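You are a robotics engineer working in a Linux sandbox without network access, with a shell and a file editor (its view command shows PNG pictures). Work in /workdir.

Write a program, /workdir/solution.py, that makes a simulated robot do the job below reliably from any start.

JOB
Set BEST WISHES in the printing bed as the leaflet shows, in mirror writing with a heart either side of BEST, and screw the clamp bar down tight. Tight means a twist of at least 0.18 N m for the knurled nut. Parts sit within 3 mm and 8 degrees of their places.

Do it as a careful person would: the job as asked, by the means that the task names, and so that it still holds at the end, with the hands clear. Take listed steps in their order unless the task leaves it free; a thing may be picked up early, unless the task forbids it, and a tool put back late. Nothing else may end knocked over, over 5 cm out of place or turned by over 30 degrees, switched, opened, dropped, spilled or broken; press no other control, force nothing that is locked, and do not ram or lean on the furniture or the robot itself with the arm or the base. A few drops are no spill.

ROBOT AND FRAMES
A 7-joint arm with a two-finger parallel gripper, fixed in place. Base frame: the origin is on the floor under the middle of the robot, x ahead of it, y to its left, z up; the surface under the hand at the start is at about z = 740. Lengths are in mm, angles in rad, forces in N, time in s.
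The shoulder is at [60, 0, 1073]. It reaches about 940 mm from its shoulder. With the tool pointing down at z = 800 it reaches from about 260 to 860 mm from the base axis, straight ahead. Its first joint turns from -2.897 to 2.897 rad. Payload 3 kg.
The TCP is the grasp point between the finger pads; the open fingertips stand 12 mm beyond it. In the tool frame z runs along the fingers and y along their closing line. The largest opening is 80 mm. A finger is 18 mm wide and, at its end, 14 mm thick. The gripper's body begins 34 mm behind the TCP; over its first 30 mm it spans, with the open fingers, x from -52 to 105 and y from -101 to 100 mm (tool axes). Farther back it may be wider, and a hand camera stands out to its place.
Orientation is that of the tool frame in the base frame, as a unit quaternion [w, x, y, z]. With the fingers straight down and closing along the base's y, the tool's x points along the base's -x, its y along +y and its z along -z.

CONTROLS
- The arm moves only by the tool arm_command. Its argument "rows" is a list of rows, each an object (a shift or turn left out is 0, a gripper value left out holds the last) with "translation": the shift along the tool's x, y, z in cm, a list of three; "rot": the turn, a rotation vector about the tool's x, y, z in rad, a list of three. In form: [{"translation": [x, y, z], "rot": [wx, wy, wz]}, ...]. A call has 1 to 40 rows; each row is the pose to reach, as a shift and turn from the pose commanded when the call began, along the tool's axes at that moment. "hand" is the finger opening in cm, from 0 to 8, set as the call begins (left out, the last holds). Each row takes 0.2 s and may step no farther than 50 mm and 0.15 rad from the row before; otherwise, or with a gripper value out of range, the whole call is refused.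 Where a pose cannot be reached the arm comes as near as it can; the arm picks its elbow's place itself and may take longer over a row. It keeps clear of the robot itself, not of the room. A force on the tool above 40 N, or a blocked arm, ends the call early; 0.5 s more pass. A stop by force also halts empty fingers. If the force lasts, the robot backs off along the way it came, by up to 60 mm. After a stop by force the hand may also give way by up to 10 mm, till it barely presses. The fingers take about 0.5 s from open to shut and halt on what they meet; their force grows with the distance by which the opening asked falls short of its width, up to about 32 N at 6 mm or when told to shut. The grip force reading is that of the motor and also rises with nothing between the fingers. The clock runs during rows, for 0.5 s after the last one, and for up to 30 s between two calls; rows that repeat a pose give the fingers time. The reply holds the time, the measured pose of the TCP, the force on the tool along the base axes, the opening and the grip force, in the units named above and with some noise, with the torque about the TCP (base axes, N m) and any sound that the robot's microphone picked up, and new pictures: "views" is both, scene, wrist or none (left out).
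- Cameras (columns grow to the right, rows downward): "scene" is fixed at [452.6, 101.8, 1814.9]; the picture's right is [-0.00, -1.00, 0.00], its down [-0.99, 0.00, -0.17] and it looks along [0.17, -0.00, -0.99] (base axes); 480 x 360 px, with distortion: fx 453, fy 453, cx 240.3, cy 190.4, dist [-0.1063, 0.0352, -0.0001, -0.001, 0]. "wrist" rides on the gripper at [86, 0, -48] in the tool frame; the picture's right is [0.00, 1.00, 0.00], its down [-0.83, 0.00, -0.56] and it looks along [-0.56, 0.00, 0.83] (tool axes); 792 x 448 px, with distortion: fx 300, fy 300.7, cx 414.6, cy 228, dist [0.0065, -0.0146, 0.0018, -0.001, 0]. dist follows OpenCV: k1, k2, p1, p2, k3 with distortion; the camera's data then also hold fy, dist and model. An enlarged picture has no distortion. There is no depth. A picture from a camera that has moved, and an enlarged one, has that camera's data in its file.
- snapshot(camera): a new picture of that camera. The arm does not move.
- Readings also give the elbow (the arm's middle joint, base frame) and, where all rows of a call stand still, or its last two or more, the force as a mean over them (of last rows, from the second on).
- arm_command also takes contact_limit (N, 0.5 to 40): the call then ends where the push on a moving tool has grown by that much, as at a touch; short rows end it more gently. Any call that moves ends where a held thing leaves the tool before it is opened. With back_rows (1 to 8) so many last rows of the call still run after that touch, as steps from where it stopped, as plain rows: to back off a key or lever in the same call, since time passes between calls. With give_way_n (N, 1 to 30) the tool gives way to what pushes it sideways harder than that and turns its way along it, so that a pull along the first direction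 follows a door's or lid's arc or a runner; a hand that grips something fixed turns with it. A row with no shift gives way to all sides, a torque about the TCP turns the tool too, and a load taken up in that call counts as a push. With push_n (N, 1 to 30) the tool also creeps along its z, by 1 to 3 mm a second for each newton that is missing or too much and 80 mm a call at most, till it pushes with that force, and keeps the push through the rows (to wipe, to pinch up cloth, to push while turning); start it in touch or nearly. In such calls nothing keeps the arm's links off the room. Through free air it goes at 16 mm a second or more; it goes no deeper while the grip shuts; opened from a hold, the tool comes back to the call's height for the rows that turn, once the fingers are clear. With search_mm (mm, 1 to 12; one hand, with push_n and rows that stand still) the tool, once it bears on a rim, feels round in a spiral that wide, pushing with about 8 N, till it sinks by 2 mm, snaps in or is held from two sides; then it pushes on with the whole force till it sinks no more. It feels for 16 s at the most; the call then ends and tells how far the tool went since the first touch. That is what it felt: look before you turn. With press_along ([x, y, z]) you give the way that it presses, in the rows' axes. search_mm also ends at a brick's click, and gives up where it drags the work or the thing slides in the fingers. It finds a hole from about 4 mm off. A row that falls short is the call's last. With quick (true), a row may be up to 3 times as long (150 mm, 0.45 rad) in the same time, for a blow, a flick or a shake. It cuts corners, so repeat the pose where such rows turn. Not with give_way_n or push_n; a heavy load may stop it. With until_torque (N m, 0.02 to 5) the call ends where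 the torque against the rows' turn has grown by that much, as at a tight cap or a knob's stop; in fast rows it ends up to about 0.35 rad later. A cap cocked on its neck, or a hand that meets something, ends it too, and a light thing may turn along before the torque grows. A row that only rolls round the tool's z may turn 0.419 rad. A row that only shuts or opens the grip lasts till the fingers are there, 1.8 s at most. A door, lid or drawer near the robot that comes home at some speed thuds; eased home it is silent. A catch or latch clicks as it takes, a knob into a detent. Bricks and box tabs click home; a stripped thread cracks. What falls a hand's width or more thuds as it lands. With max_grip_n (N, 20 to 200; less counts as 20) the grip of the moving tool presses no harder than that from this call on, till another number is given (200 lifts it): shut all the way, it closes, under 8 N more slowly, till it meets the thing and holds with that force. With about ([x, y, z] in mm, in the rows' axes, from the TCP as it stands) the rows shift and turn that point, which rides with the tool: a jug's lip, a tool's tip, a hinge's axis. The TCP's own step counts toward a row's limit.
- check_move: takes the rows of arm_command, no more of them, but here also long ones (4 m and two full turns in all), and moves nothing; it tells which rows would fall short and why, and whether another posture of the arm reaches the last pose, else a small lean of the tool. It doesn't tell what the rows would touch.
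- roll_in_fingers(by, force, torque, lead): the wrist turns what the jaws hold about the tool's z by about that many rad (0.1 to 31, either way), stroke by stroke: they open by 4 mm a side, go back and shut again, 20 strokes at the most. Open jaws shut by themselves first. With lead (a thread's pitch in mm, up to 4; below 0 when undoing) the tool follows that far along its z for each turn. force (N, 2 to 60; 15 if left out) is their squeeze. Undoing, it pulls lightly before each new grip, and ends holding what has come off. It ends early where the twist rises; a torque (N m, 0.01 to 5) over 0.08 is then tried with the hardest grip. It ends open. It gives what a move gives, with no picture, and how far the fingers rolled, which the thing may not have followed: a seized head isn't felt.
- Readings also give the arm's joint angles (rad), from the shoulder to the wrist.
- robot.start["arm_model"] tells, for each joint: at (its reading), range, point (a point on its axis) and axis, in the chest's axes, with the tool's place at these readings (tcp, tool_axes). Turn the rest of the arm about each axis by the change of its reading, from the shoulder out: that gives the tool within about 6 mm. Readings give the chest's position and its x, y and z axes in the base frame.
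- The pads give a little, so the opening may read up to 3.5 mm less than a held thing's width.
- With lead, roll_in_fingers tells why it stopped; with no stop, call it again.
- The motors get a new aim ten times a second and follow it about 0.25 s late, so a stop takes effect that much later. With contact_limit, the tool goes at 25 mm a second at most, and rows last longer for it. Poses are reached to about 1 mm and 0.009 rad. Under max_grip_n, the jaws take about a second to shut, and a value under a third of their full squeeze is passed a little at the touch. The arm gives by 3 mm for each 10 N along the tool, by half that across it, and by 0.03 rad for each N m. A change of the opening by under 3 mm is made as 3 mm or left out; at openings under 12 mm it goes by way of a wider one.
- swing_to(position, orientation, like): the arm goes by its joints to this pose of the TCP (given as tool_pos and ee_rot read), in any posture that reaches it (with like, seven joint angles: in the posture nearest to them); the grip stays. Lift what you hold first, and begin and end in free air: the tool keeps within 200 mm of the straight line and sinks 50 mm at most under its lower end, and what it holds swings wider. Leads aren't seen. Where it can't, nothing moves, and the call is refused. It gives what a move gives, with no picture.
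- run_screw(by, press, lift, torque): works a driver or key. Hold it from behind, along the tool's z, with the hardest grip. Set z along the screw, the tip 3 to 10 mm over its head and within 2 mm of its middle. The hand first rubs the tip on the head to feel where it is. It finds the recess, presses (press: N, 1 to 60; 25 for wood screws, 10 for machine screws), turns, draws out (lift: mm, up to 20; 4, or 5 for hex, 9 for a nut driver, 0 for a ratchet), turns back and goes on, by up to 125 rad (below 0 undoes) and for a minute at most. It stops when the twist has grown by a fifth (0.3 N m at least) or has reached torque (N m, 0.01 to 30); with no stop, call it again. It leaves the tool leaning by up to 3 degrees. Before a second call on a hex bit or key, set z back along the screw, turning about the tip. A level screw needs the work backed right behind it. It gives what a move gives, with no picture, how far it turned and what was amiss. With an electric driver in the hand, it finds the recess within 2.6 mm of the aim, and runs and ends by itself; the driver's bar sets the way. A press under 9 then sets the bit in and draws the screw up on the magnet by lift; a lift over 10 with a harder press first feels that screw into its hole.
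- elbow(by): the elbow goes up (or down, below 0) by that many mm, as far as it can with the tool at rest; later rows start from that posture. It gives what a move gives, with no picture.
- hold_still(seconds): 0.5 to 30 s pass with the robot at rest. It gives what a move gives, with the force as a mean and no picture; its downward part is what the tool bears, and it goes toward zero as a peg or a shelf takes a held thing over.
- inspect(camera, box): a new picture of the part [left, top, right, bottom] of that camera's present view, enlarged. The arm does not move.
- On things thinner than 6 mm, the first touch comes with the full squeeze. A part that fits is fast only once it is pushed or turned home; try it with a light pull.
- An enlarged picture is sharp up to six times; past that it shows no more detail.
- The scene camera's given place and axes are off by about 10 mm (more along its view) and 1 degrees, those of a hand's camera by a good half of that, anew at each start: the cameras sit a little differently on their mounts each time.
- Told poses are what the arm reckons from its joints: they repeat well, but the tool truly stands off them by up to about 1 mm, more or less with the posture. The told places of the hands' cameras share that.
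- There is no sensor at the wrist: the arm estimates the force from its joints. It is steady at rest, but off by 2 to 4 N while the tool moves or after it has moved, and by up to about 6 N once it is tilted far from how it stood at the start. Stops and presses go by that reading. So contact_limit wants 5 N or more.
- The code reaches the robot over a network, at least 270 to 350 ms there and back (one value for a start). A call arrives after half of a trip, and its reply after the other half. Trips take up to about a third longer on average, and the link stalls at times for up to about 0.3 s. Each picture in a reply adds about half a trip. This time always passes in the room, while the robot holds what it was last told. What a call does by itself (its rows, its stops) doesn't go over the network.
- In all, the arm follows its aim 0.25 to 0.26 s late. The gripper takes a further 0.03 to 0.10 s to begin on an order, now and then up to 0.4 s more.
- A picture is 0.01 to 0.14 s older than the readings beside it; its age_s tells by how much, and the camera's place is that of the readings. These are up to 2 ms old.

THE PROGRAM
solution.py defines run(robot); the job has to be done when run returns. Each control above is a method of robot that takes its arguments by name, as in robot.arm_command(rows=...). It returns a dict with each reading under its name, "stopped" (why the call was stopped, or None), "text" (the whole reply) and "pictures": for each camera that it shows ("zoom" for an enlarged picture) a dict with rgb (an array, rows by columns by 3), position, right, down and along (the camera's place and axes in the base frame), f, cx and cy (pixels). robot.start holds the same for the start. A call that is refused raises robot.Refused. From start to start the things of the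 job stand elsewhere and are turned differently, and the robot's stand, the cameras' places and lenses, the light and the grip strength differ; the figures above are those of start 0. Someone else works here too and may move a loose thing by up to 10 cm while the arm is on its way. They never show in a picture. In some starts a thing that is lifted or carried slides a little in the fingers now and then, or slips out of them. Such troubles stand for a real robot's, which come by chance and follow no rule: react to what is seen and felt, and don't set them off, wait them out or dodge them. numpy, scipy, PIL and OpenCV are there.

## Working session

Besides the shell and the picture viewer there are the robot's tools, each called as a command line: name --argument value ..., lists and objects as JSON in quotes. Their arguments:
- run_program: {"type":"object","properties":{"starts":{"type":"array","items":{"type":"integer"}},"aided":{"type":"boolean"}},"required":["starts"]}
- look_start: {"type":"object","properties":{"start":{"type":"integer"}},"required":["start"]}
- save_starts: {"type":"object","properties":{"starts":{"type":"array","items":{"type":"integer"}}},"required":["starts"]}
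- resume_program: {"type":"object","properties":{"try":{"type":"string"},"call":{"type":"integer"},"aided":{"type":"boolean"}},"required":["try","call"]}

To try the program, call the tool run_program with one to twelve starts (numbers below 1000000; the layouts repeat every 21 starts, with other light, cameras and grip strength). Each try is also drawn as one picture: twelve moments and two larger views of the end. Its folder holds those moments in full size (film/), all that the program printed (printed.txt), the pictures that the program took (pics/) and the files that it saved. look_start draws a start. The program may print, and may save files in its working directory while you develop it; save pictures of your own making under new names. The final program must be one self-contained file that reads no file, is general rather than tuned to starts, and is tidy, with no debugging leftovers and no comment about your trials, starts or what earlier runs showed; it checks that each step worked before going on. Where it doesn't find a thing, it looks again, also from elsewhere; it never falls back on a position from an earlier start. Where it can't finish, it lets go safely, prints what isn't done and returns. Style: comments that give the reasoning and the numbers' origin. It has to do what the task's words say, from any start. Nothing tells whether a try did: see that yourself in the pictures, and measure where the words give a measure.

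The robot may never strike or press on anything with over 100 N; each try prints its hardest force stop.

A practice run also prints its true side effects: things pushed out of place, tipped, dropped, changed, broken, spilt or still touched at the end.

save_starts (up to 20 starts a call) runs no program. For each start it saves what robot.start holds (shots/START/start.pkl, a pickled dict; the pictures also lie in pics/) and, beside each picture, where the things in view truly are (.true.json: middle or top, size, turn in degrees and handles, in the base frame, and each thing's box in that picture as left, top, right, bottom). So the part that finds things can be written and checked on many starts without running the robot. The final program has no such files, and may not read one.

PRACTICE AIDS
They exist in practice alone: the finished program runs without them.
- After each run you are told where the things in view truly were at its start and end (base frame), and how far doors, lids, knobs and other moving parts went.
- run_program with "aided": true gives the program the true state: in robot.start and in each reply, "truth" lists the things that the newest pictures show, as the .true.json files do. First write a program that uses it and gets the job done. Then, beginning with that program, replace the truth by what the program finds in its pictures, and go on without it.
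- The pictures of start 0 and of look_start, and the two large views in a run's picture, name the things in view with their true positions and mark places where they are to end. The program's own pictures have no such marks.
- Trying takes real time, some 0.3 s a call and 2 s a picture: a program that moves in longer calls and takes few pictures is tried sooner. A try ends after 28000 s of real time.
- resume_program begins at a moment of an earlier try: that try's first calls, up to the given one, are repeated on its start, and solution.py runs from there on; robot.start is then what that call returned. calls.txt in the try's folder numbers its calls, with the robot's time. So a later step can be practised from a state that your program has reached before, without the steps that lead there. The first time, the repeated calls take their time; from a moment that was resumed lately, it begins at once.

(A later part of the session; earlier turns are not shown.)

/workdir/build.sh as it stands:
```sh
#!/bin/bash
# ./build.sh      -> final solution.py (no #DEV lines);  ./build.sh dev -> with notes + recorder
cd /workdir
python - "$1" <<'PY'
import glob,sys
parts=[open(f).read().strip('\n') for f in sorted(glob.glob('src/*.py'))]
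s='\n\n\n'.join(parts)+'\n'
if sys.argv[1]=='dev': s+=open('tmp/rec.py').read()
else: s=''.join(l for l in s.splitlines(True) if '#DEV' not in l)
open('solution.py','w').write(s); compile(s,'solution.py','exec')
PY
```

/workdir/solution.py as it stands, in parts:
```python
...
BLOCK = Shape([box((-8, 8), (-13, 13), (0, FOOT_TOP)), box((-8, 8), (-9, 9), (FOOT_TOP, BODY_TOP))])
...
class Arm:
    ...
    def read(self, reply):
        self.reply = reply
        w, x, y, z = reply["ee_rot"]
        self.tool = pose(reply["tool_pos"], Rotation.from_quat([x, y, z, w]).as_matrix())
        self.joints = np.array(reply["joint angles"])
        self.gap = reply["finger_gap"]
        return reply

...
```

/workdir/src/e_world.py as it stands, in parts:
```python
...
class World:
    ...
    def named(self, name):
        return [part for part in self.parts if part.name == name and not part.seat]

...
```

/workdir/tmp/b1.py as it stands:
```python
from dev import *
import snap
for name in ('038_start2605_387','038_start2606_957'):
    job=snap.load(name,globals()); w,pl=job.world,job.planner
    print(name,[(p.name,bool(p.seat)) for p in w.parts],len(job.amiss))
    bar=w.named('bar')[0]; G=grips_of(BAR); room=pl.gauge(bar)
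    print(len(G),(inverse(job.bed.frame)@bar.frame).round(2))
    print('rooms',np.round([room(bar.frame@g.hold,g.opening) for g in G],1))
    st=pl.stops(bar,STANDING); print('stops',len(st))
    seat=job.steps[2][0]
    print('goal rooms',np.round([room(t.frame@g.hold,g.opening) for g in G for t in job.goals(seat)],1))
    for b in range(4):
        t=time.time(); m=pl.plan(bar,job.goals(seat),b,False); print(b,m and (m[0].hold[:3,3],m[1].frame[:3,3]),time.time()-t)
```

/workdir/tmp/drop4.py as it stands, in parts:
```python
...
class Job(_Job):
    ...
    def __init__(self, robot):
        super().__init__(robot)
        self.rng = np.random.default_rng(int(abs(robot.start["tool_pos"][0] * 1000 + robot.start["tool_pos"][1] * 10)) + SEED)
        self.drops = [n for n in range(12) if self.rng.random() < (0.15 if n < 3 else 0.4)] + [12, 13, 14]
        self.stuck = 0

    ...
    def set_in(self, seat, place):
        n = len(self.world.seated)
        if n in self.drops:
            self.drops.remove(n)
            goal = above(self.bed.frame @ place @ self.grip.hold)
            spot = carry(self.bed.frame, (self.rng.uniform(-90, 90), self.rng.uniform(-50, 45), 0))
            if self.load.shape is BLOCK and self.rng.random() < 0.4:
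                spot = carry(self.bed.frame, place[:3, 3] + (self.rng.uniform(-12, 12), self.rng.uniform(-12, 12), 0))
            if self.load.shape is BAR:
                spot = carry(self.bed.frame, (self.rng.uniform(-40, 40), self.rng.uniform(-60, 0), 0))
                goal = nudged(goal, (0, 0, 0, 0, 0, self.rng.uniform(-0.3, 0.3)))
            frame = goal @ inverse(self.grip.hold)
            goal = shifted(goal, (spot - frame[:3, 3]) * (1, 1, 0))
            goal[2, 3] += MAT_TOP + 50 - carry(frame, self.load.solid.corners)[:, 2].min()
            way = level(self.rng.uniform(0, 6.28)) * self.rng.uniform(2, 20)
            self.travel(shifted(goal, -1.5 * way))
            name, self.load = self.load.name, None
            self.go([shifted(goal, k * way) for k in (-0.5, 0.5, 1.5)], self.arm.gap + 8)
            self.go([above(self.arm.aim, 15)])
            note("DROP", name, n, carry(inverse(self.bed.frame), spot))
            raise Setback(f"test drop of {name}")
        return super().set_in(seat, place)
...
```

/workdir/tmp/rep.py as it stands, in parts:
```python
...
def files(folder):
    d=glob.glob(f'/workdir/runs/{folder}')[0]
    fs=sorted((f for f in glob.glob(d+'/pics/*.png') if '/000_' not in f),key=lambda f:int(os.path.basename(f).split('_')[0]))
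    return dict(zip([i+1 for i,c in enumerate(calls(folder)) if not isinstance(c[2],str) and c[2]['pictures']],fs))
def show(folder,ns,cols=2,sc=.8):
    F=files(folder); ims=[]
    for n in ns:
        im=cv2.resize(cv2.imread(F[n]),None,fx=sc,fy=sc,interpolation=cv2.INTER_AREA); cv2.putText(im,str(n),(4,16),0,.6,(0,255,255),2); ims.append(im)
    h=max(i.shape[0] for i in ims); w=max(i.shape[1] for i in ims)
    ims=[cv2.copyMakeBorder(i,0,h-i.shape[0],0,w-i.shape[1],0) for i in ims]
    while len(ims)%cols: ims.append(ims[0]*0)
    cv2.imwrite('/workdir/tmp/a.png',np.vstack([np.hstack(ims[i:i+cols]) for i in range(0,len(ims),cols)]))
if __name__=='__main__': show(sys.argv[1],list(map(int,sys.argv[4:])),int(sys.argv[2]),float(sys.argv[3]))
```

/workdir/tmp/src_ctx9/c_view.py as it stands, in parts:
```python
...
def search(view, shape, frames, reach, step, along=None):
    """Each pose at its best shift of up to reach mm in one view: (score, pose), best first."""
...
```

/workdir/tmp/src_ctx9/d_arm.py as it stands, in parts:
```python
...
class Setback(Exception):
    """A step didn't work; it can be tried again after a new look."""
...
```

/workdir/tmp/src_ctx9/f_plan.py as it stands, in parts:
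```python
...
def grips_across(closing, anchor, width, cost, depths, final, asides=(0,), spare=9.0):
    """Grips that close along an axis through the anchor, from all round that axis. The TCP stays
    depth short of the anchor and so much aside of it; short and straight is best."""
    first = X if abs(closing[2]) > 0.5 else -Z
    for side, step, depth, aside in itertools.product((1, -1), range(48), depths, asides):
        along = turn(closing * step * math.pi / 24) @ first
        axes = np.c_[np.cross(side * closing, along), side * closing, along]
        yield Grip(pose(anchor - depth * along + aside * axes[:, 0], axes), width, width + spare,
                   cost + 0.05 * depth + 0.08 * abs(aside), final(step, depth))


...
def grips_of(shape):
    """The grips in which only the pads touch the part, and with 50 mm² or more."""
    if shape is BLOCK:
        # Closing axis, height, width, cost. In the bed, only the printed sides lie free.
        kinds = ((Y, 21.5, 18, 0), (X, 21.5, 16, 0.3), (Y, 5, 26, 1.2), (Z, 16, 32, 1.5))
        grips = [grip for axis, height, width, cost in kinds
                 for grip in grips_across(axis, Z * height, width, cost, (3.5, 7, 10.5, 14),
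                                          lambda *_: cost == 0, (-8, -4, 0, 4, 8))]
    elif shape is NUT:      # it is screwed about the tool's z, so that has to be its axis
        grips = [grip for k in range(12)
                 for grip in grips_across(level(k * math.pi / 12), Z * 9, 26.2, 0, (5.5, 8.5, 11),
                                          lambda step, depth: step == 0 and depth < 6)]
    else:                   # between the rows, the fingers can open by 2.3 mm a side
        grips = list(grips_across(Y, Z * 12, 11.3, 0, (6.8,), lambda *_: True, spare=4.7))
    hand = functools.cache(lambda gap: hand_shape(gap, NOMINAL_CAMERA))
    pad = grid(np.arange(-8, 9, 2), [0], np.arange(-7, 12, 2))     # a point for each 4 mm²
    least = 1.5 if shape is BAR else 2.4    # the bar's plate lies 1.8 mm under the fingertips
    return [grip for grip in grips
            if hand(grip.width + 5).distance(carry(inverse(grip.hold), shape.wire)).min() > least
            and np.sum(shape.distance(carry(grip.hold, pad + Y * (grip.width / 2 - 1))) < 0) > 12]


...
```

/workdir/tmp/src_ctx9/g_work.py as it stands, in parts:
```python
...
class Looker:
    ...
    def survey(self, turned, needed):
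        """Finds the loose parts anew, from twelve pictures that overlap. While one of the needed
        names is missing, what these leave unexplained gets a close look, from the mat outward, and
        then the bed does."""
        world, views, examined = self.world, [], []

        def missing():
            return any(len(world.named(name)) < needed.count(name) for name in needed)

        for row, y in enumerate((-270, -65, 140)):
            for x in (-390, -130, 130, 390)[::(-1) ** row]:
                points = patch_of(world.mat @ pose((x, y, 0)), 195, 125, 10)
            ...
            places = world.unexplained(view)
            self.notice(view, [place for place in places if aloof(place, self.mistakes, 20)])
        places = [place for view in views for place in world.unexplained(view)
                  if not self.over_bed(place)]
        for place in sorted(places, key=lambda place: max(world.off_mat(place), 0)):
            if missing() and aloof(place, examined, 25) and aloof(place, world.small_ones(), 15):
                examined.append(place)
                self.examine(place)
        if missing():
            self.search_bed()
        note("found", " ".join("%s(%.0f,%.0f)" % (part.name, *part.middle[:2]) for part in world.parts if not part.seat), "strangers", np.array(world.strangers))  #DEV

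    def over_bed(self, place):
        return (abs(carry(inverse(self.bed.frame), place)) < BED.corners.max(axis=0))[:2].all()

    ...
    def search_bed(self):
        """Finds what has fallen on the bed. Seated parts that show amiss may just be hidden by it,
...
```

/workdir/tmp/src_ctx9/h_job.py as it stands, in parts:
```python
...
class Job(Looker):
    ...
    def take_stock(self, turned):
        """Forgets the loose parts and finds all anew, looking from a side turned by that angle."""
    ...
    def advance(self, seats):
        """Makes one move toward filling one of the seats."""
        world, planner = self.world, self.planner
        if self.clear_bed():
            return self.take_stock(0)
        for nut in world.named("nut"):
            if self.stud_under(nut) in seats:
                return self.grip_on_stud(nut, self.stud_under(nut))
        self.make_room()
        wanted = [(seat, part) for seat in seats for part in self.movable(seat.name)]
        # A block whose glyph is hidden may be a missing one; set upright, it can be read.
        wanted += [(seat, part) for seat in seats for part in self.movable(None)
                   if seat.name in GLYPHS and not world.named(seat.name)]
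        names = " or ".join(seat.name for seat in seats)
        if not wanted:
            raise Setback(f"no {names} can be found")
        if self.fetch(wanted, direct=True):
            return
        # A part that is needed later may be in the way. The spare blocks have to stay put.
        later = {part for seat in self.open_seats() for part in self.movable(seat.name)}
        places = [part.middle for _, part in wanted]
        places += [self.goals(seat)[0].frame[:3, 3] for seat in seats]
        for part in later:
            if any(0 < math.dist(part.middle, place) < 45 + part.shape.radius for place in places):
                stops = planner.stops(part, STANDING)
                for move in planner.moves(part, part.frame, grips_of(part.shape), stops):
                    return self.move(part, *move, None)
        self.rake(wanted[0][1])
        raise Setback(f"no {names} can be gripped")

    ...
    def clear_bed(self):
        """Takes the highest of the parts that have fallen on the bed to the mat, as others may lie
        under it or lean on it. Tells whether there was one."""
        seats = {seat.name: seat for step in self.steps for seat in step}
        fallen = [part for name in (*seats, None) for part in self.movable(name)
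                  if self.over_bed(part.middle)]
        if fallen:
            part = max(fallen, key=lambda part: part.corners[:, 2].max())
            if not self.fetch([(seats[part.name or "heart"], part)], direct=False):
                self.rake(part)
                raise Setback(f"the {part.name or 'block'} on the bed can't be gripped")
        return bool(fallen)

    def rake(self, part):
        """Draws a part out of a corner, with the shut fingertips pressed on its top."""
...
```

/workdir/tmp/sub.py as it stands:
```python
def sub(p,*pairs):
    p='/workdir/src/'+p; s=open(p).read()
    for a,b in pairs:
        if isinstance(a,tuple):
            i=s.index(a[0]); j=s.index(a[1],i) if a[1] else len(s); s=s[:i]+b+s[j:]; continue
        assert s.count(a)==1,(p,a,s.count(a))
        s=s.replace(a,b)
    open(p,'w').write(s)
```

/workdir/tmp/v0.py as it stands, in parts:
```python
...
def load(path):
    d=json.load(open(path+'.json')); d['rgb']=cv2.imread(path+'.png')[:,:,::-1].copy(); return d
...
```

```bash
cd /workdir/tmp && cat > e1.py <<'EOF'
from sub import sub
sub('f_plan.py',("0.08 * abs(aside), final(step, depth))","0.08 * abs(aside), final(step, depth, aside))"),
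("lambda step, depth: step == 0 and depth < 6)]","lambda step, depth, _: step == 0 and depth < 6)]"),
("""        grips = list(grips_across(Y, Z * 12, 11.3, 0, (6.8,), lambda *_: True, spare=4.7))
""","""        grips = grips_across(Y, Z * 12, 11.3, 0, (6.8, 10, 13),
                             lambda _, depth, aside: depth < 7 and not aside,
                             (-40, -20, 0, 20, 40), spare=4.7)
"""))
sub('g_work.py',("""        names is missing, what these leave unexplained gets a close look, from the mat outward, and
        then the bed does.\"\"\"""","""        names is missing, what these leave unexplained gets a close look, from the mat outward, and
        then the bed does, unless a loose bar hides it.\"\"\""""),
("""        if missing():
            self.search_bed()""","""        if missing() and not any(self.over_bed(bar.middle) for bar in world.named("bar")):
            self.search_bed()"""))
sub('h_job.py',("""            return self.take_stock(0)
        for nut in""","""            return
        for nut in"""),
("""                raise Setback(f"the {part.name or 'block'} on the bed can't be gripped")
""","""                raise Setback(f"the {part.name or 'block'} on the bed can't be gripped")
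            if not self.over_bed(part.middle):
                self.take_stock(0)
"""))
EOF
python e1.py; sed -i "s/    print('rooms'.*//; s/    print('goal rooms'.*//" b1.py; python b1.py
```

```text
038_start2605_387 [('bed', False), ('S', True), ('B', True), ('heart', True), ('E', True), ('T', True), ('heart', True), ('bar', False), ('R', False), ('O', False), ('nut', False), ('N', False), ('nut', False), (None, False)] 6
84 [[  0.93   0.38  -0.    -0.82]
 [ -0.38   0.93   0.   -32.42]
 [  0.    -0.     1.    39.81]
 [  0.     0.     0.     1.  ]]
stops 12
0 (array([-3.36,  0.  , 24.56]), array([566.68,  69.58, 748.  ])) 0.15702319145202637
1 (array([-3.36,  0.  , 24.56]), array([566.68,  69.58, 748.  ])) 0.13640618324279785
2 (array([-3.36,  0.  , 24.56]), array([566.68,  69.58, 748.  ])) 0.1417992115020752
3 None 0.19962477684020996
038_start2606_957 [('bed', False), ('S', True), ('heart', True), ('E', True), ('B', True), ('T', True), ('W', True), ('heart', True), ('I', True), ('S', True), ('E', True), ('S', True), ('H', True), ('bar', False), ('nut', False), ('O', False), ('R', False), ('N', False), ('nut', False)] 0
84 [[  1.    -0.03   0.09 -40.93]
 [  0.03   1.    -0.01  -1.97]
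 [ -0.09   0.01   1.    25.99]
 [  0.     0.     0.     1.  ]]
stops 16
0 (array([-38.77,   0.  ,  23.96]), array([579.76, 148.88, 748.  ])) 0.15819478034973145
1 (array([-38.77,   0.  ,  23.96]), array([579.76, 148.88, 748.  ])) 0.15046286582946777
2 (array([-38.77,   0.  ,  23.96]), array([579.76, 148.88, 748.  ])) 0.14512228965759277
3 None 0.14029884338378906
```

```bash
cd /workdir/tmp && cat > e1.py <<'EOF'
from sub import sub
sub('g_work.py',("then the bed does, unless a loose bar hides it.","then the bed does."),
("""        if missing() and not any(self.over_bed(bar.middle) for bar in world.named("bar")):
            self.search_bed()""","""        if any(self.over_bed(bar.middle) for bar in world.named("bar")):
            # The blocks that a fallen bar hides count as seated till it is off them.
            world.parts += [part for part in self.amiss if part.shape is BLOCK]
        elif missing():
            self.search_bed()"""))
EOF
python e1.py; cd ..; python - <<'EOF'
s=open('tmp/drop4.py').read()
s=s.replace("[n for n in range(12) if self.rng.random() < (0.15 if n < 3 else 0.4)] + [12, 13, 14]","[12, 13, 13, 14, 14]")
s=s.replace("self.drops.remove(n)","self.drops.remove(n); self.stuck = 0")
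open('tmp/drop5.py','w').write(s)
EOF
./build.sh dev && cat tmp/drop5.py >> solution.py
```

```text
(no output)
```

run_program --starts '[2625,2626,2627,2632,2636]' --aided true

```text
start 2625: the program ran to its end; ended at 1885 s after 917 calls; force stops 1, the hardest at 40 N; side effects: none; picture: runs/039_start2625/film.png
truly, at the start (base frame, mm): printing bed middle [776.0, 98.0, 763.0], turned -88.0 degrees; heart block middle [806.0, -90.0, 764.0], turned 126.0 degrees; letter b block middle [659.0, 373.0, 764.0], turned -144.0 degrees; letter e block middle [662.0, 219.0, 764.0], turned -52.0 degrees; letter s block middle [587.0, 131.0, 764.0], turned -144.0 degrees; letter t block middle [848.0, -248.0, 764.0], turned 21.0 degrees; heart block middle [786.0, 263.0, 764.0], turned 145.0 degrees; letter w block middle [647.0, 124.0, 764.0], turned 59.0 degrees; letter i block middle [855.0, 353.0, 764.0], turned 42.0 degrees; letter s block middle [817.0, -42.0, 764.0], turned -81.0 degrees; letter h block middle [763.0, -269.0, 764.0], turned -110.0 degrees; letter e block middle [724.0, 291.0, 764.0], turned 150.0 degrees; letter s block middle [607.0, 55.0, 764.0], turned -70.0 degrees; clamp bar middle [503.0, 280.0, 754.0], turned -70.0 degrees; knurled nut middle [745.0, 468.0, 755.0], turned 46.0 degrees; knurled nut middle [825.0, -140.0, 755.0], turned 35.0 degrees
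truly, at the end (base frame, mm): printing bed middle [768.0, 98.0, 763.0], turned -87.0 degrees; heart block middle [798.0, 147.0, 772.0], turned -87.0 degrees; letter b block middle [802.0, 70.0, 772.0], turned -87.0 degrees; letter e block middle [801.0, 89.0, 772.0], turned -87.0 degrees; letter s block middle [800.0, 109.0, 772.0], turned -87.0 degrees; letter t block middle [799.0, 128.0, 772.0], turned -87.0 degrees; heart block middle [802.0, 51.0, 772.0], turned -87.0 degrees; letter w block middle [738.0, 48.0, 772.0], turned -87.0 degrees; letter i block middle [737.0, 66.0, 772.0], turned 93.0 degrees; letter s block middle [735.0, 86.0, 772.0], turned -87.0 degrees; letter h block middle [734.0, 105.0, 772.0], turned -87.0 degrees; letter e block middle [734.0, 125.0, 772.0], turned -87.0 degrees; letter s block middle [733.0, 144.0, 772.0], turned -87.0 degrees; clamp bar middle [768.0, 97.0, 774.0], turned -87.0 degrees; knurled nut middle [772.0, 9.0, 777.0], turned -168.0 degrees; knurled nut middle [763.0, 186.0, 778.0], turned -56.0 degrees
Setback: the E isn't where it was
Setback: test drop of bar
Setback: the nut has left the fingers
Setback: test drop of nut
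Setback: the nut has left the fingers
Setback: test drop of nut
Setback: the nut has left the fingers
Setback: test drop of nut
Setback: test drop of nut
The type is set and the clamp bar is screwed down.
cpu 127 calls 917

start 2626: the program ran to its end; ended at 1327 s after 563 calls; force stops 0; side effects: none; picture: runs/039_start2626/film.png
truly, at the start (base frame, mm): printing bed middle [701.0, 47.0, 763.0], turned -89.0 degrees; heart block middle [690.0, -132.0, 764.0], turned -121.0 degrees; letter b block middle [644.0, 309.0, 764.0], turned -90.0 degrees; letter e block middle [725.0, 282.0, 764.0], turned 70.0 degrees; letter s block middle [511.0, -166.0, 764.0], turned 72.0 degrees; letter t block middle [765.0, -252.0, 764.0], turned -171.0 degrees; heart block middle [666.0, 236.0, 764.0], turned -171.0 degrees; letter w block middle [568.0, -232.0, 764.0], turned 136.0 degrees; letter i block middle [625.0, 416.0, 764.0], turned 159.0 degrees; letter s block middle [744.0, -107.0, 764.0], turned 23.0 degrees; letter h block middle [664.0, -202.0, 764.0], turned 24.0 degrees; letter e block middle [785.0, 187.0, 764.0], turned -164.0 degrees; letter s block middle [585.0, 125.0, 764.0], turned -47.0 degrees; clamp bar middle [498.0, 209.0, 756.0], turned 85.0 degrees; knurled nut middle [677.0, 405.0, 755.0], turned -148.0 degrees; knurled nut middle [808.0, -190.0, 755.0], turned -63.0 degrees
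truly, at the end (base frame, mm): printing bed middle [701.0, 47.0, 763.0], turned -89.0 degrees; heart block middle [733.0, 96.0, 772.0], turned -89.0 degrees; letter b block middle [733.0, 18.0, 772.0], turned -89.0 degrees; letter e block middle [733.0, 38.0, 772.0], turned -89.0 degrees; letter s block middle [734.0, 57.0, 772.0], turned -89.0 degrees; letter t block middle [733.0, 76.0, 772.0], turned -90.0 degrees; heart block middle [734.0, -1.0, 772.0], turned -89.0 degrees; letter w block middle [669.0, -2.0, 772.0], turned -90.0 degrees; letter i block middle [668.0, 18.0, 772.0], turned 89.0 degrees; letter s block middle [667.0, 96.0, 772.0], turned -89.0 degrees; letter h block middle [669.0, 56.0, 772.0], turned 91.0 degrees; letter e block middle [668.0, 76.0, 772.0], turned -89.0 degrees; letter s block middle [669.0, 38.0, 772.0], turned -89.0 degrees; clamp bar middle [699.0, 41.0, 780.0], turned 82.0 degrees; knurled nut middle [677.0, 405.0, 755.0], turned -148.0 degrees; knurled nut middle [808.0, -190.0, 755.0], turned -63.0 degrees
Setback: test drop of bar
Setback: the bar on the bed can't be gripped
Setback: no I can be found
Setback: no I can be found
Setback: no I can be found
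Setback: no I can be found
Setback: no I can be found
Traceback (most recent call last):
  File "solution.py", line 2365, in run
    _run(Rec())
    ~~~~^^^^^^^
  File "solution.py", line 2326, in run
    job.work()
    ~~~~~~~~^^
  File "solution.py", line 1871, in work
    self.take_stock((0, 0.5, -0.5)[setbacks % 3])
    ~~~~~~~~~~~~~~~^^^^^^^^^^^^^^^^^^^^^^^^^^^^^^
  File "solution.py", line 2388, in take_stock
    raise SystemError("stuck")
SystemError: stuck

cpu 206 calls 563

start 2627: the program ran to its end; ended at 2460 s after 822 calls; force stops 1, the hardest at 40 N; side effects: none; picture: runs/039_start2627/film.png
truly, at the start (base frame, mm): printing bed middle [715.0, 100.0, 763.0], turned -90.0 degrees; heart block middle [622.0, -38.0, 764.0], turned -26.0 degrees; letter b block middle [760.0, 388.0, 764.0], turned 75.0 degrees; letter e block middle [749.0, 235.0, 764.0], turned 109.0 degrees; letter s block middle [603.0, 51.0, 764.0], turned -106.0 degrees; letter t block middle [622.0, -284.0, 764.0], turned -117.0 degrees; heart block middle [610.0, 262.0, 764.0], turned -41.0 degrees; letter w block middle [570.0, -192.0, 764.0], turned -68.0 degrees; letter i block middle [669.0, 397.0, 764.0], turned 144.0 degrees; letter s block middle [796.0, -52.0, 764.0], turned 139.0 degrees; letter h block middle [681.0, -292.0, 764.0], turned 140.0 degrees; letter e block middle [733.0, 308.0, 764.0], turned -6.0 degrees; letter s block middle [590.0, 331.0, 764.0], turned 22.0 degrees; clamp bar middle [486.0, 53.0, 756.0], turned 50.0 degrees; knurled nut middle [770.0, 450.0, 755.0], turned -108.0 degrees; knurled nut middle [616.0, -217.0, 755.0], turned 23.0 degrees
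truly, at the end (base frame, mm): printing bed middle [716.0, 100.0, 763.0], turned -90.0 degrees; heart block middle [748.0, 52.0, 772.0], turned -90.0 degrees; letter b block middle [748.0, 71.0, 772.0], turned -90.0 degrees; letter s block middle [749.0, 110.0, 772.0], turned -90.0 degrees; letter t block middle [748.0, 129.0, 772.0], turned -91.0 degrees; heart block middle [749.0, 148.0, 772.0], turned -90.0 degrees; letter w block middle [683.0, 51.0, 772.0], turned -90.0 degrees; letter i block middle [683.0, 70.0, 772.0], turned 90.0 degrees; letter s block middle [683.0, 149.0, 772.0], turned -90.0 degrees; letter h block middle [683.0, 110.0, 772.0], turned 90.0 degrees; letter e block middle [749.0, 91.0, 772.0], turned -90.0 degrees; letter s block middle [683.0, 90.0, 772.0], turned -90.0 degrees; clamp bar middle [715.0, 100.0, 774.0], turned 90.0 degrees; knurled nut middle [770.0, 450.0, 755.0], turned -108.0 degrees; knurled nut middle [750.0, 23.0, 763.0], turned 3.0 degrees; green project board middle [660.0, 100.0, 744.0], turned -90.0 degrees
Setback: test drop of bar
Setback: test drop of nut
Setback: the fingers shut to a gap of 0.0 mm
Setback: the fingers met something on their way down
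Not done: nut, nut
cpu 861 calls 822

start 2632: the program ran to its end; ended at 2046 s after 931 calls; force stops 0; side effects: none; picture: runs/039_start2632/film.png
truly, at the start (base frame, mm): printing bed middle [628.0, 128.0, 763.0], turned -65.0 degrees; heart block middle [730.0, -62.0, 764.0], turned -134.0 degrees; letter b block middle [714.0, 403.0, 764.0], turned 127.0 degrees; letter e block middle [742.0, 352.0, 764.0], turned -60.0 degrees; letter s block middle [477.0, -57.0, 756.0], turned -2.0 degrees; letter t block middle [659.0, -129.0, 764.0], turned -103.0 degrees; heart block middle [804.0, 267.0, 764.0], turned -2.0 degrees; letter w block middle [373.0, -61.0, 756.0], turned -136.0 degrees; letter i block middle [772.0, 469.0, 764.0], turned -81.0 degrees; letter s block middle [768.0, 0.0, 764.0], turned -143.0 degrees; letter h block middle [733.0, -210.0, 764.0], turned -177.0 degrees; letter e block middle [736.0, 304.0, 764.0], turned 164.0 degrees; letter s block middle [553.0, 459.0, 764.0], turned 140.0 degrees; clamp bar middle [479.0, 341.0, 755.0], turned 83.0 degrees; knurled nut middle [702.0, 548.0, 755.0], turned 173.0 degrees; knurled nut middle [691.0, -216.0, 755.0], turned -55.0 degrees
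truly, at the end (base frame, mm): printing bed middle [627.0, 128.0, 763.0], turned -65.0 degrees; heart block middle [636.0, 185.0, 772.0], turned -65.0 degrees; letter b block middle [669.0, 115.0, 772.0], turned -66.0 degrees; letter e block middle [586.0, 141.0, 772.0], turned -65.0 degrees; letter s block middle [653.0, 151.0, 772.0], turned -65.0 degrees; letter t block middle [644.0, 168.0, 772.0], turned -65.0 degrees; heart block middle [677.0, 97.0, 772.0], turned -66.0 degrees; letter w block middle [619.0, 70.0, 772.0], turned -65.0 degrees; letter i block middle [610.0, 88.0, 772.0], turned -65.0 degrees; letter s block middle [577.0, 159.0, 772.0], turned -66.0 degrees; letter h block middle [593.0, 123.0, 772.0], turned 115.0 degrees; letter e block middle [661.0, 133.0, 772.0], turned -65.0 degrees; letter s block middle [602.0, 105.0, 772.0], turned -66.0 degrees; clamp bar middle [628.0, 127.0, 774.0], turned 115.0 degrees; knurled nut middle [664.0, 47.0, 777.0], turned -58.0 degrees; knurled nut middle [590.0, 209.0, 778.0], turned 136.0 degrees
Setback: test drop of bar
Setback: test drop of nut
Setback: test drop of nut
Setback: test drop of nut
Setback: test drop of nut
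The type is set and the clamp bar is screwed down.
cpu 131 calls 931

start 2636: the program ran to its end; ended at 1783 s after 737 calls; force stops 0; side effects: none; picture: runs/039_start2636/film.png
truly, at the start (base frame, mm): printing bed middle [762.0, 201.0, 763.0], turned 93.0 degrees; heart block middle [827.0, -63.0, 764.0], turned -177.0 degrees; letter b block middle [805.0, 449.0, 764.0], turned 4.0 degrees; letter e block middle [815.0, 357.0, 764.0], turned -148.0 degrees; letter s block middle [577.0, -29.0, 764.0], turned -42.0 degrees; letter t block middle [714.0, -256.0, 764.0], turned -40.0 degrees; heart block middle [659.0, 341.0, 764.0], turned 155.0 degrees; letter w block middle [515.0, 6.0, 756.0], turned -8.0 degrees; letter i block middle [741.0, 423.0, 764.0], turned 164.0 degrees; letter s block middle [745.0, 2.0, 764.0], turned -60.0 degrees; letter h block middle [765.0, -146.0, 764.0], turned -80.0 degrees; letter e block middle [738.0, 353.0, 764.0], turned -72.0 degrees; letter s block middle [579.0, 422.0, 764.0], turned -27.0 degrees; clamp bar middle [527.0, 170.0, 756.0], turned -24.0 degrees; knurled nut middle [690.0, 548.0, 755.0], turned 91.0 degrees; knurled nut middle [770.0, -225.0, 755.0], turned -23.0 degrees
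truly, at the end (base frame, mm): printing bed middle [762.0, 201.0, 763.0], turned 93.0 degrees; heart block middle [792.0, 251.0, 772.0], turned -87.0 degrees; letter b block middle [797.0, 173.0, 772.0], turned -87.0 degrees; letter e block middle [728.0, 229.0, 772.0], turned -87.0 degrees; letter s block middle [794.0, 212.0, 772.0], turned -87.0 degrees; letter t block middle [793.0, 231.0, 772.0], turned -87.0 degrees; heart block middle [798.0, 154.0, 772.0], turned -87.0 degrees; letter w block middle [732.0, 150.0, 772.0], turned -87.0 degrees; letter i block middle [732.0, 170.0, 772.0], turned -87.0 degrees; letter s block middle [728.0, 248.0, 772.0], turned -87.0 degrees; letter h block middle [729.0, 209.0, 772.0], turned -87.0 degrees; letter e block middle [795.0, 193.0, 772.0], turned -87.0 degrees; letter s block middle [731.0, 189.0, 772.0], turned -87.0 degrees; clamp bar middle [692.0, 221.0, 758.0], turned -87.0 degrees; knurled nut middle [690.0, 548.0, 755.0], turned 91.0 degrees; knurled nut middle [770.0, -225.0, 755.0], turned -23.0 degrees
Setback: the I has left the fingers
Setback: test drop of bar
Setback: no bar can be found
Setback: no bar can be found
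Setback: no bar can be found
Setback: no bar can be found
Setback: no bar can be found
Setback: the bar has left the fingers
Traceback (most recent call last):
  File "solution.py", line 2365, in run
    _run(Rec())
    ~~~~^^^^^^^
  File "solution.py", line 2326, in run
    job.work()
    ~~~~~~~~^^
  File "solution.py", line 1871, in work
    self.take_stock((0, 0.5, -0.5)[setbacks % 3])
    ~~~~~~~~~~~~~~~^^^^^^^^^^^^^^^^^^^^^^^^^^^^^^
  File "solution.py", line 2388, in take_stock
    raise SystemError("stuck")
SystemError: stuck

cpu 270 calls 737
```

```bash
cd /workdir && ./build.sh; f() { grep -v "stud\|elbow\|  bed 0\|NOT HOME" | cut -c1-170; }; echo == 2627; sed -n '/DROP nut/,$p' runs/039_start2627/log.txt | f | head -40; echo == 2626; sed -n '/DROP bar/,$p' runs/039_start2626/log.txt | f | head -14; echo == 2636;  sed -n '/DROP bar/,$p' runs/039_start2636/log.txt | f | grep -v "lying\|examine\|found" | head -50
```

```text
== 2627
DROP nut 13 [70.  23.8 -0. ]
## call 496 Setback: test drop of nut
   lying [749.9  22.8 772.1] ['0.63', '0.63', '0.62', '0.62']
    -> nut [748.5  21.1 766.7] [-0.6  0.2  0.8]
found bed(716,100) O(706,-151) R(636,-90) nut(771,450) N(775,350) nut(748,21) strangers []
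move nut [748.5  21.1 766.7] wNone/34 [-6.  -1.6 12.2] lean 4>4 stop t=1076
   hover nut 0.73 [-0.3  0.5  0.8] 0.7 deg [0 0 0]
move nut [748.2  21.6 767.5] wNone/35 [-6.9  0.8 18.6] lean 7>7 stop t=1094
   hover nut 0.70 [ 0.2 -0.2  0.6] 1.0 deg [0 0 0]
move nut [748.5  21.4 768.1] wNone/35 [-7.6  0.4 18.2] lean 8>8 stop t=1102
   hover nut 0.72 [-0.7 -0.8  0.1] 0.7 deg [0 0 0]
move nut [747.8  20.6 768.2] wNone/35 [-7.   0.8 18.6] lean 7>7 stop t=1110
   hover nut 0.73 [0.4 0.3 0.1] 1.0 deg [0 0 0]
move nut [748.1  20.9 768.3] wNone/35 [-7.6  0.4 18.2] lean 8>8 stop t=1118
   hover nut 0.74 [-0.2 -0.2  0.2] 0.7 deg [0 0 0]
move nut [747.9  20.8 768.5] wNone/35 [-7.   0.8 18.6] lean 7>7 stop t=1125
   hover nut 0.71 [ 0.3 -0.1  0.1] 0.8 deg [0 0 0]
   clasp 0.0 [ 0.9 -0.9  1.6]
## call 549 Setback: the fingers shut to a gap of 0.0 mm
   lying [753.9  23.1 764.1] ['0.62', '0.62', '0.62', '0.61']
    -> nut [750.1  23.3 763.8] [0. 0. 1.]
found bed(716,101) O(706,-149) R(636,-89) nut(771,451) N(775,350) nut(750,23) strangers []
move nut [750.1  23.3 763.8] wNone/33 [ 0.   0.1 17.5] lean 0>0 stop t=1212
   hover nut 0.78 [-0.5  0.2  0.6] 1.1 deg [0 0 0]
move nut [749.5  23.5 764.4] wNone/33 [ 0.2  0.1 17.5] lean 0>0 stop t=1231
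   hover nut 0.78 [-0.2 -0.2  0.3] 0.3 deg [0 0 0]
move nut [749.4  23.3 764.7] wNone/33 [ 0.2  0.1 17.5] lean 0>0 stop t=1241
   hover nut 0.79 [-0.1 -0.4  0.2] 0.3 deg [0 0 0]
   stop stopped in row 4: the force on the tool changed by as much as was asked; th [1.2, 2.3, 2.3]
## call 596 Setback: the fingers met something on their way down
   lying [753.7  23.  764.1] ['0.61', '0.60', '0.60', '0.60']
    -> nut [750.2  23.3 763.6] [-0.  0.  1.]
found bed(716,101) R(636,-90) N(775,350) nut(770,451) O(705,-150) nut(750,23) strangers []
move nut [750.2  23.3 763.6] wNone/34 [-1.5 -4.3 17.3] lean 4>4 stop t=1329
   hover nut 0.76 [-0.4  0.1  0.5] 1.8 deg [0 0 0]
move nut [749.8  23.4 764.1] wNone/33 [-1.3 -4.5 17.2] lean 4>4 stop t=1349
   hover nut 0.78 [-0.1  0.2  0.3] 1.0 deg [0 0 0]
move nut [749.6  23.6 764.4] wNone/33 [-0.8 -3.2 17.7] lean 4>4 stop t=1360
   hover nut 0.47 [0.4 0.7 0.2] 0.5 deg [0 0 0]
move nut [750.1  24.3 764.6] wNone/34 [ 0.9 -2.5 20.8] lean 10>10 stop t=1377
== 2626
DROP bar 12 [-11.6 -26.5   0. ]
## call 244 Setback: test drop of bar
bar 0.74 [695.9  46.2 784.7] [ 0.  -0.8  0.6]
  examine [503.2 484.7 763. ] 1 []
   lying [503.2 488.7 747. ] ['0.27x', '0.25x', '0.24x', '0.24x']
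found bed(701,46) bar(696,46) R(635,-131) O(705,-193) nut(809,-191) N(785,305) nut(677,403) strangers [[503.2 484.7 763. ]]
rake bar [695.9  46.2 784.7] [ -0. -35.   0.]
## call 294 Setback: the bar on the bed can't be gripped
bar 0.32 [714.8  48.7 784.1] [0.  0.1 1. ]
bar 0.25 [681.   48.5 740.3] [0.2 0.2 1. ]
bar 0.32 [705.6  37.6 792.5] [-0.  -0.5  0.8]
   lying [702. 143. 796.] ['0.23x', '0.19', '0.16', '0.16']
   lying [684.4 -47.8 776.1] ['0.25x', '0.25x', '0.24', '0.20x']
   lying [700.  -11.9 776.1] ['0.35x', '0.28x', '0.26', '0.26']
== 2636
DROP bar 12 [-39.9 -35.9   0. ]
## call 309 Setback: test drop of bar
bar 0.47 [654.1 219.2 768.6] [-0.   0.6  0.8]
bar 0.47 [654.4 219.1 767.8] [-0.   0.6  0.8]
bar 0.48 [654.1 219.2 768.3] [-0.   0.6  0.8]
 [644.6 118.4 763. ]]
bar 0.48 [654.2 219.2 768.4] [-0.   0.6  0.8]
bar 0.48 [654.4 219.1 767.8] [-0.   0.6  0.8]
bar 0.49 [654.2 219.2 768.2] [-0.   0.6  0.8]
 [643.8 114.2 763. ]
 [678.2 120.5 763. ]]
bar 0.49 [654.3 219.  767.7] [-0.   0.6  0.8]
bar 0.49 [654.3 219.1 767.7] [-0.   0.6  0.8]
bar 0.49 [654.2 219.1 767.9] [-0.   0.6  0.8]
 [646.1 117.2 763. ]
 [631.7 324.5 763. ]]
bar 0.48 [654.2 219.3 767.9] [-0.   0.6  0.8]
bar 0.48 [654.4 219.3 767.5] [-0.   0.6  0.8]
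bar 0.48 [654.1 219.3 768. ] [-0.   0.6  0.8]
 [645.6 118.1 763. ]]
bar 0.48 [654.3 219.1 768. ] [-0.   0.6  0.8]
bar 0.48 [654.5 219.2 767.7] [-0.   0.6  0.8]
bar 0.49 [654.2 219.2 768.1] [-0.   0.6  0.8]
 [643.4 114.1 763. ]
 [678.9 120.2 763. ]]
bar 0.49 [654.2 219.2 768.4] [-0.   0.6  0.8]
bar 0.50 [654.3 219.2 767.9] [-0.   0.6  0.8]
move bar [654.3 219.2 767.9] wNone/42 [-0.   7.9 10.5] lean 7>7 stop t=1758
   hover bar 0.61 [ 0.3 -0.1  0.4] 0.2 deg [0 0 0]
   stop the arm fell short [-1.4, 1.1, 16.8]
   clasp 10.8 [2.4 1.4 9.9]
   stop the arm fell short [-0.2, 1.5, -1.6]
## call 735 Setback: the bar has left the fingers
## call 737 Traceback (most recent call last):
  File "solution.py", line 2365, in run
    _run(Rec())
    ~~~~^^^^^^^
  File "solution.py", line 2326, in run
    job.work()
    ~~~~~~~~^^
  File "solution.py", line 1871, in work
    self.take_stock((0, 0.5, -0.5)[setbacks % 3])
    ~~~~~~~~~~~~~~~^^^^^^^^^^^^^^^^^^^^^^^^^^^^^^
  File "solution.py", line 2388, in take_stock
    raise SystemError("stuck")
SystemError: stuck

## call 737 cpu 270 calls 737
```

```bash
cd /workdir && ls -d runs/02[3-9]* runs/03* | wc -l; grep -h "has left the fingers" runs/02[3-9]*/log.txt runs/03*/log.txt | awk '{print $6}' | sort | uniq -c | tr '\n' ' '; echo; grep -c "has left the fingers" runs/02[3-9]*/log.txt runs/03*/log.txt | awk -F: '{print $2}' | sort | uniq -c; echo; grep -B5 "nut has left" runs/039_start2625/log.txt | cut -c1-150; grep -h -A2 "wNone" runs/037_start2540/log.txt runs/028_start20/log.txt | cut -c1-150
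```

```text
65
      2 B       3 H       2 I       4 S       1 T       1 W       4 bar       1 heart      11 nut 
     43 0
      7 1
      4 2
      3 3
      1 5

   home bar 0.65 [0.  0.3 0.4] [0 0 0] 
move nut [744.2 467.6 755. ] w26.2/35 [-1.9 -1.1 17.2] lean 15>15 stop t=756
   hover nut 0.78 [0.6 0.1 0.1] 1.5 deg [0 0 0]
   clasp 24.7 [-0.1 -0.4 -0.3]
   stop stopped in row 7: the held thing left the tool; the commanded pose is now t [-0.6, -1.8, 0.6]
## call 399 Setback: the nut has left the fingers
--
found bed(769,97) nut(677,432) O(756,-150) R(684,-93) N(811,350) nut(733,97) strangers []
move nut [732.8  96.9 794.9] w26.2/35 [ 0.  0. 20.] lean 1>0 stop t=923
   hover nut 0.71 [ 0.4 -0.5  0.7] 0.6 deg [0 0 0]
   clasp 24.7 [ 0.4 -0.6  0.2]
   stop stopped in row 7: the held thing left the tool; the commanded pose is now t [-2.9, -1.5, -0.1]
## call 484 Setback: the nut has left the fingers
--
found bed(769,97) O(757,-151) R(685,-94) nut(676,431) N(811,350) nut(763,42) strangers []
move nut [763.2  42.1 785.5] wNone/34 [-11.9  -1.6   0.8] lean 13>13 stop t=1095
   hover nut 0.66 [0.1 0.  1. ] 0.6 deg [0 0 0]
   clasp 22.1 [-0.2 -0.5  1.3]
   stop stopped in row 1: the held thing left the tool; the commanded pose is now t [-2.3, -2.0, 0.2]
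## call 570 Setback: the nut has left the fingers
move None [ 843.7 -123.6  747.7] wNone/39 [-14.   -0.3  13.2] lean 19>19 stop t=541
   hover None 0.39 [-0.  -0.1  0.3] 1.5 deg [0. 0. 0.]
   clasp 30.5 [ 0.1 -0.3  0.4]
--
move None [ 844.4 -123.2  748.2] wNone/39 [-14.   -0.3  13.2] lean 19>19 stop t=504
   hover H 0.67 [ 0.1  0.3 -0.1] 0.0 deg [1.9 2.9 0. ]
move H [ 844.5 -123.   748.1] wNone/39 [-14.   -0.3  13.2] lean 19>19 stop t=514
   hover H 0.69 [-0.  -0.1 -0. ] 0.1 deg [1.9 2.9 0. ]
   stop stopped in row 5: the force on the tool changed by as much as was asked; th [-0.6, -0.8, 0.4]
```

```bash
cd /workdir/tmp && python - <<'EOF'
from rep import *
ims=[]
for f,n in (('039_start2636',352),('039_start2636',349),('039_start2626',560),('039_start2627',584),('039_start2627',590),('039_start2627',530)):
    F=files(f); k=max(i for i in F if i<=n); im=cv2.resize(cv2.imread(F[k]),(530,300)); cv2.putText(im,f'{f} {k}',(4,16),0,.6,(0,255,255),2); ims.append(im)
cv2.imwrite('/workdir/tmp/a.png',np.vstack([np.hstack(ims[:3]),np.hstack(ims[3:])]))
EOF
```

```text
(no output)
```

View /workdir/tmp/a.png

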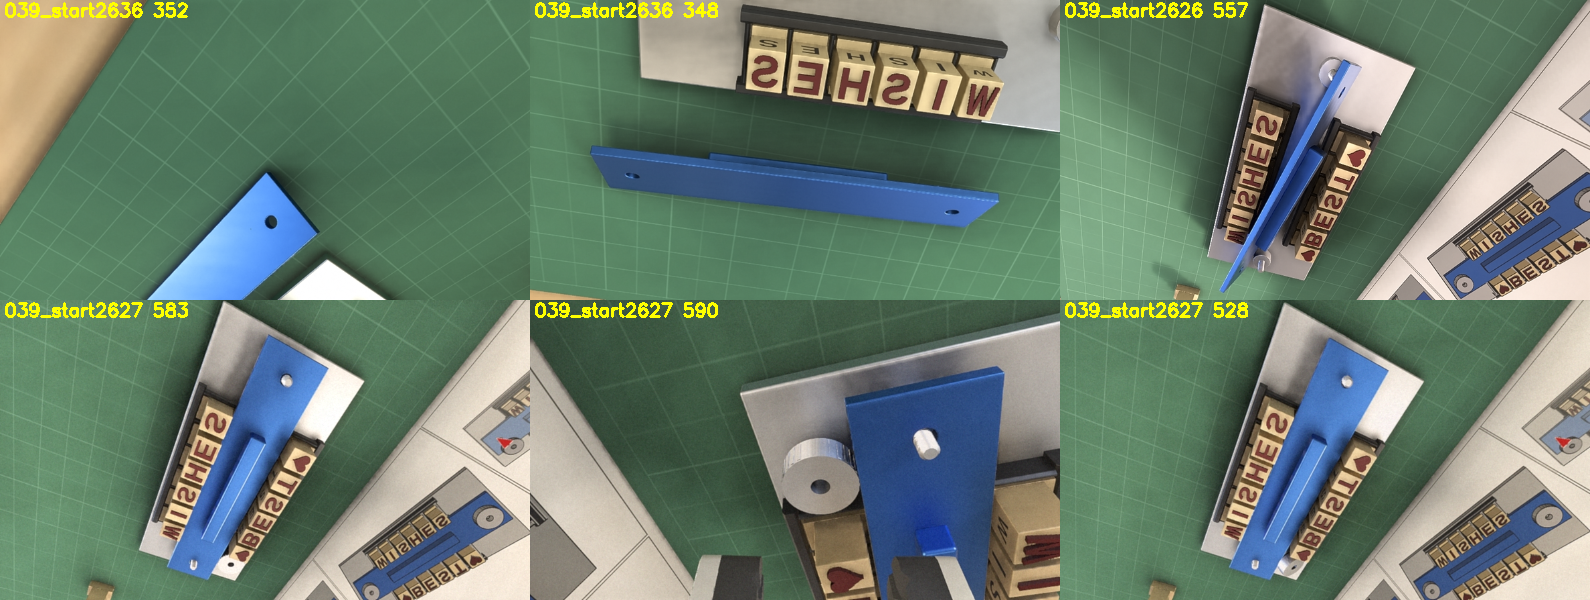

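```bash
cd /workdir/tmp && cat > sl.py <<'EOF'
import pickle,glob,re,numpy as np
for d in sorted(glob.glob('/workdir/runs/02[3-9]*/replies.pkl')+glob.glob('/workdir/runs/0[3-9]*/replies.pkl')):
    try: log=open(d.replace('replies.pkl','log.txt')).read()
    except: continue
    m=re.findall(r'## call (\d+) Setback: the (\w+) has left',log)
    if not m: continue
    calls=pickle.load(open(d,'rb'))[1]
    for n,name in m:
        n=int(n)-1; k=n
        while not (calls[k][1].get('hand')==0): k-=1
        c=calls[n]; g=calls[k][2]
        row=re.search(r'row (\d+)',c[2]['stopped'] or '')
        print(d.split('/')[-2],name,'call+%d'%(n-k),'row',row and row.group(1),'/',len(c[1].get('rows',[])),'dt %.1f'%(c[2]['clock']-g['clock']),'moved',np.round(np.array(c[2]['tool_pos'])-g['tool_pos']),'gap',g['finger_gap'],'F',g['gripper_force'])
EOF
python sl.py
```

```text
023_start0 H call+2 row 12 / 13 dt 5.3 moved [-26. 350.  50.] gap 17.4 F 32.3
023_start0 bar call+1 row 6 / 6 dt 1.9 moved [-1. -0. 41.] gap 11.7 F 31.7
025_start5 bar call+2 row 4 / 8 dt 3.6 moved [29. 28. 50.] gap 11.7 F 34.5
026_start10 nut call+1 row 6 / 6 dt 2.1 moved [ 0. -0. 42.] gap 25.2 F 28.2
026_start10 nut call+2 row 8 / 14 dt 4.5 moved [-17. 212.  57.] gap 25.2 F 27.9
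026_start11 heart call+2 row 16 / 24 dt 6.1 moved [-24. 212.  49.] gap 17.3 F 30.5
026_start11 bar call+2 row 7 / 12 dt 4.3 moved [131.  17.  53.] gap 11.7 F 30.9
026_start11 nut call+1 row 6 / 6 dt 2.2 moved [-0.  1. 41.] gap 24.8 F 31.1
028_start15 nut call+1 row 6 / 6 dt 1.8 moved [-0.  0. 35.] gap 24.8 F 38.3
033_start1067 B call+2 row 13 / 13 dt 5.9 moved [-212. -104.   42.] gap 16.0 F 24.3
033_start1067 I call+3 row 10 / 23 dt 6.7 moved [ -27. -173.   52.] gap 17.4 F 24.0
033_start1067 S call+2 row 6 / 10 dt 3.9 moved [  87. -126.   51.] gap 17.4 F 24.5
033_start516 H call+1 row 7 / 7 dt 1.9 moved [-0.  0. 37.] gap 16.1 F 21.5
034_start2103 S call+1 row 6 / 6 dt 2.3 moved [-0.  0. 42.] gap 17.6 F 29.6
034_start2107 nut call+5 row 16 / 16 dt 10.2 moved [-32.  78. 187.] gap 24.6 F 42.8
034_start2114 T call+2 row 8 / 31 dt 4.6 moved [21. 96. 50.] gap 17.6 F 24.1
034_start2114 S call+2 row 7 / 12 dt 4.0 moved [38. 87. 50.] gap 17.6 F 23.8
034_start2114 nut call+2 row 9 / 12 dt 4.6 moved [  17. -230.   62.] gap 24.9 F 23.4
034_start2114 nut call+2 row 5 / 7 dt 4.0 moved [  6. -93.  60.] gap 25.3 F 23.8
034_start2114 nut call+1 row 4 / 6 dt 1.4 moved [ 0. -0. 26.] gap 25.3 F 24.1
036_start2233 B call+2 row 10 / 16 dt 4.6 moved [  52. -123.   50.] gap 17.4 F 26.4
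036_start2233 W call+2 row 13 / 20 dt 5.4 moved [142.  81.  58.] gap 17.3 F 27.1
037_start2533 H call+2 row 6 / 13 dt 3.9 moved [-27. 145.  50.] gap 17.6 F 28.0
038_start2606 S call+2 row 18 / 38 dt 6.3 moved [-35.  43.  53.] gap 17.3 F 41.1
039_start2625 nut call+2 row 7 / 13 dt 4.2 moved [-96. -54.  50.] gap 24.7 F 36.1
039_start2625 nut call+1 row 7 / 7 dt 1.9 moved [-0.  1. 37.] gap 24.7 F 35.9
039_start2625 nut call+4 row 1 / 7 dt 8.3 moved [-145.   97.   -9.] gap 22.1 F 36.0
039_start2636 I call+2 row 7 / 17 dt 4.1 moved [  -4. -113.   50.] gap 17.3 F 29.6
039_start2636 bar call+1 row None / 6 dt 2.1 moved [ 4. -1. 32.] gap 10.8 F 30.1
```

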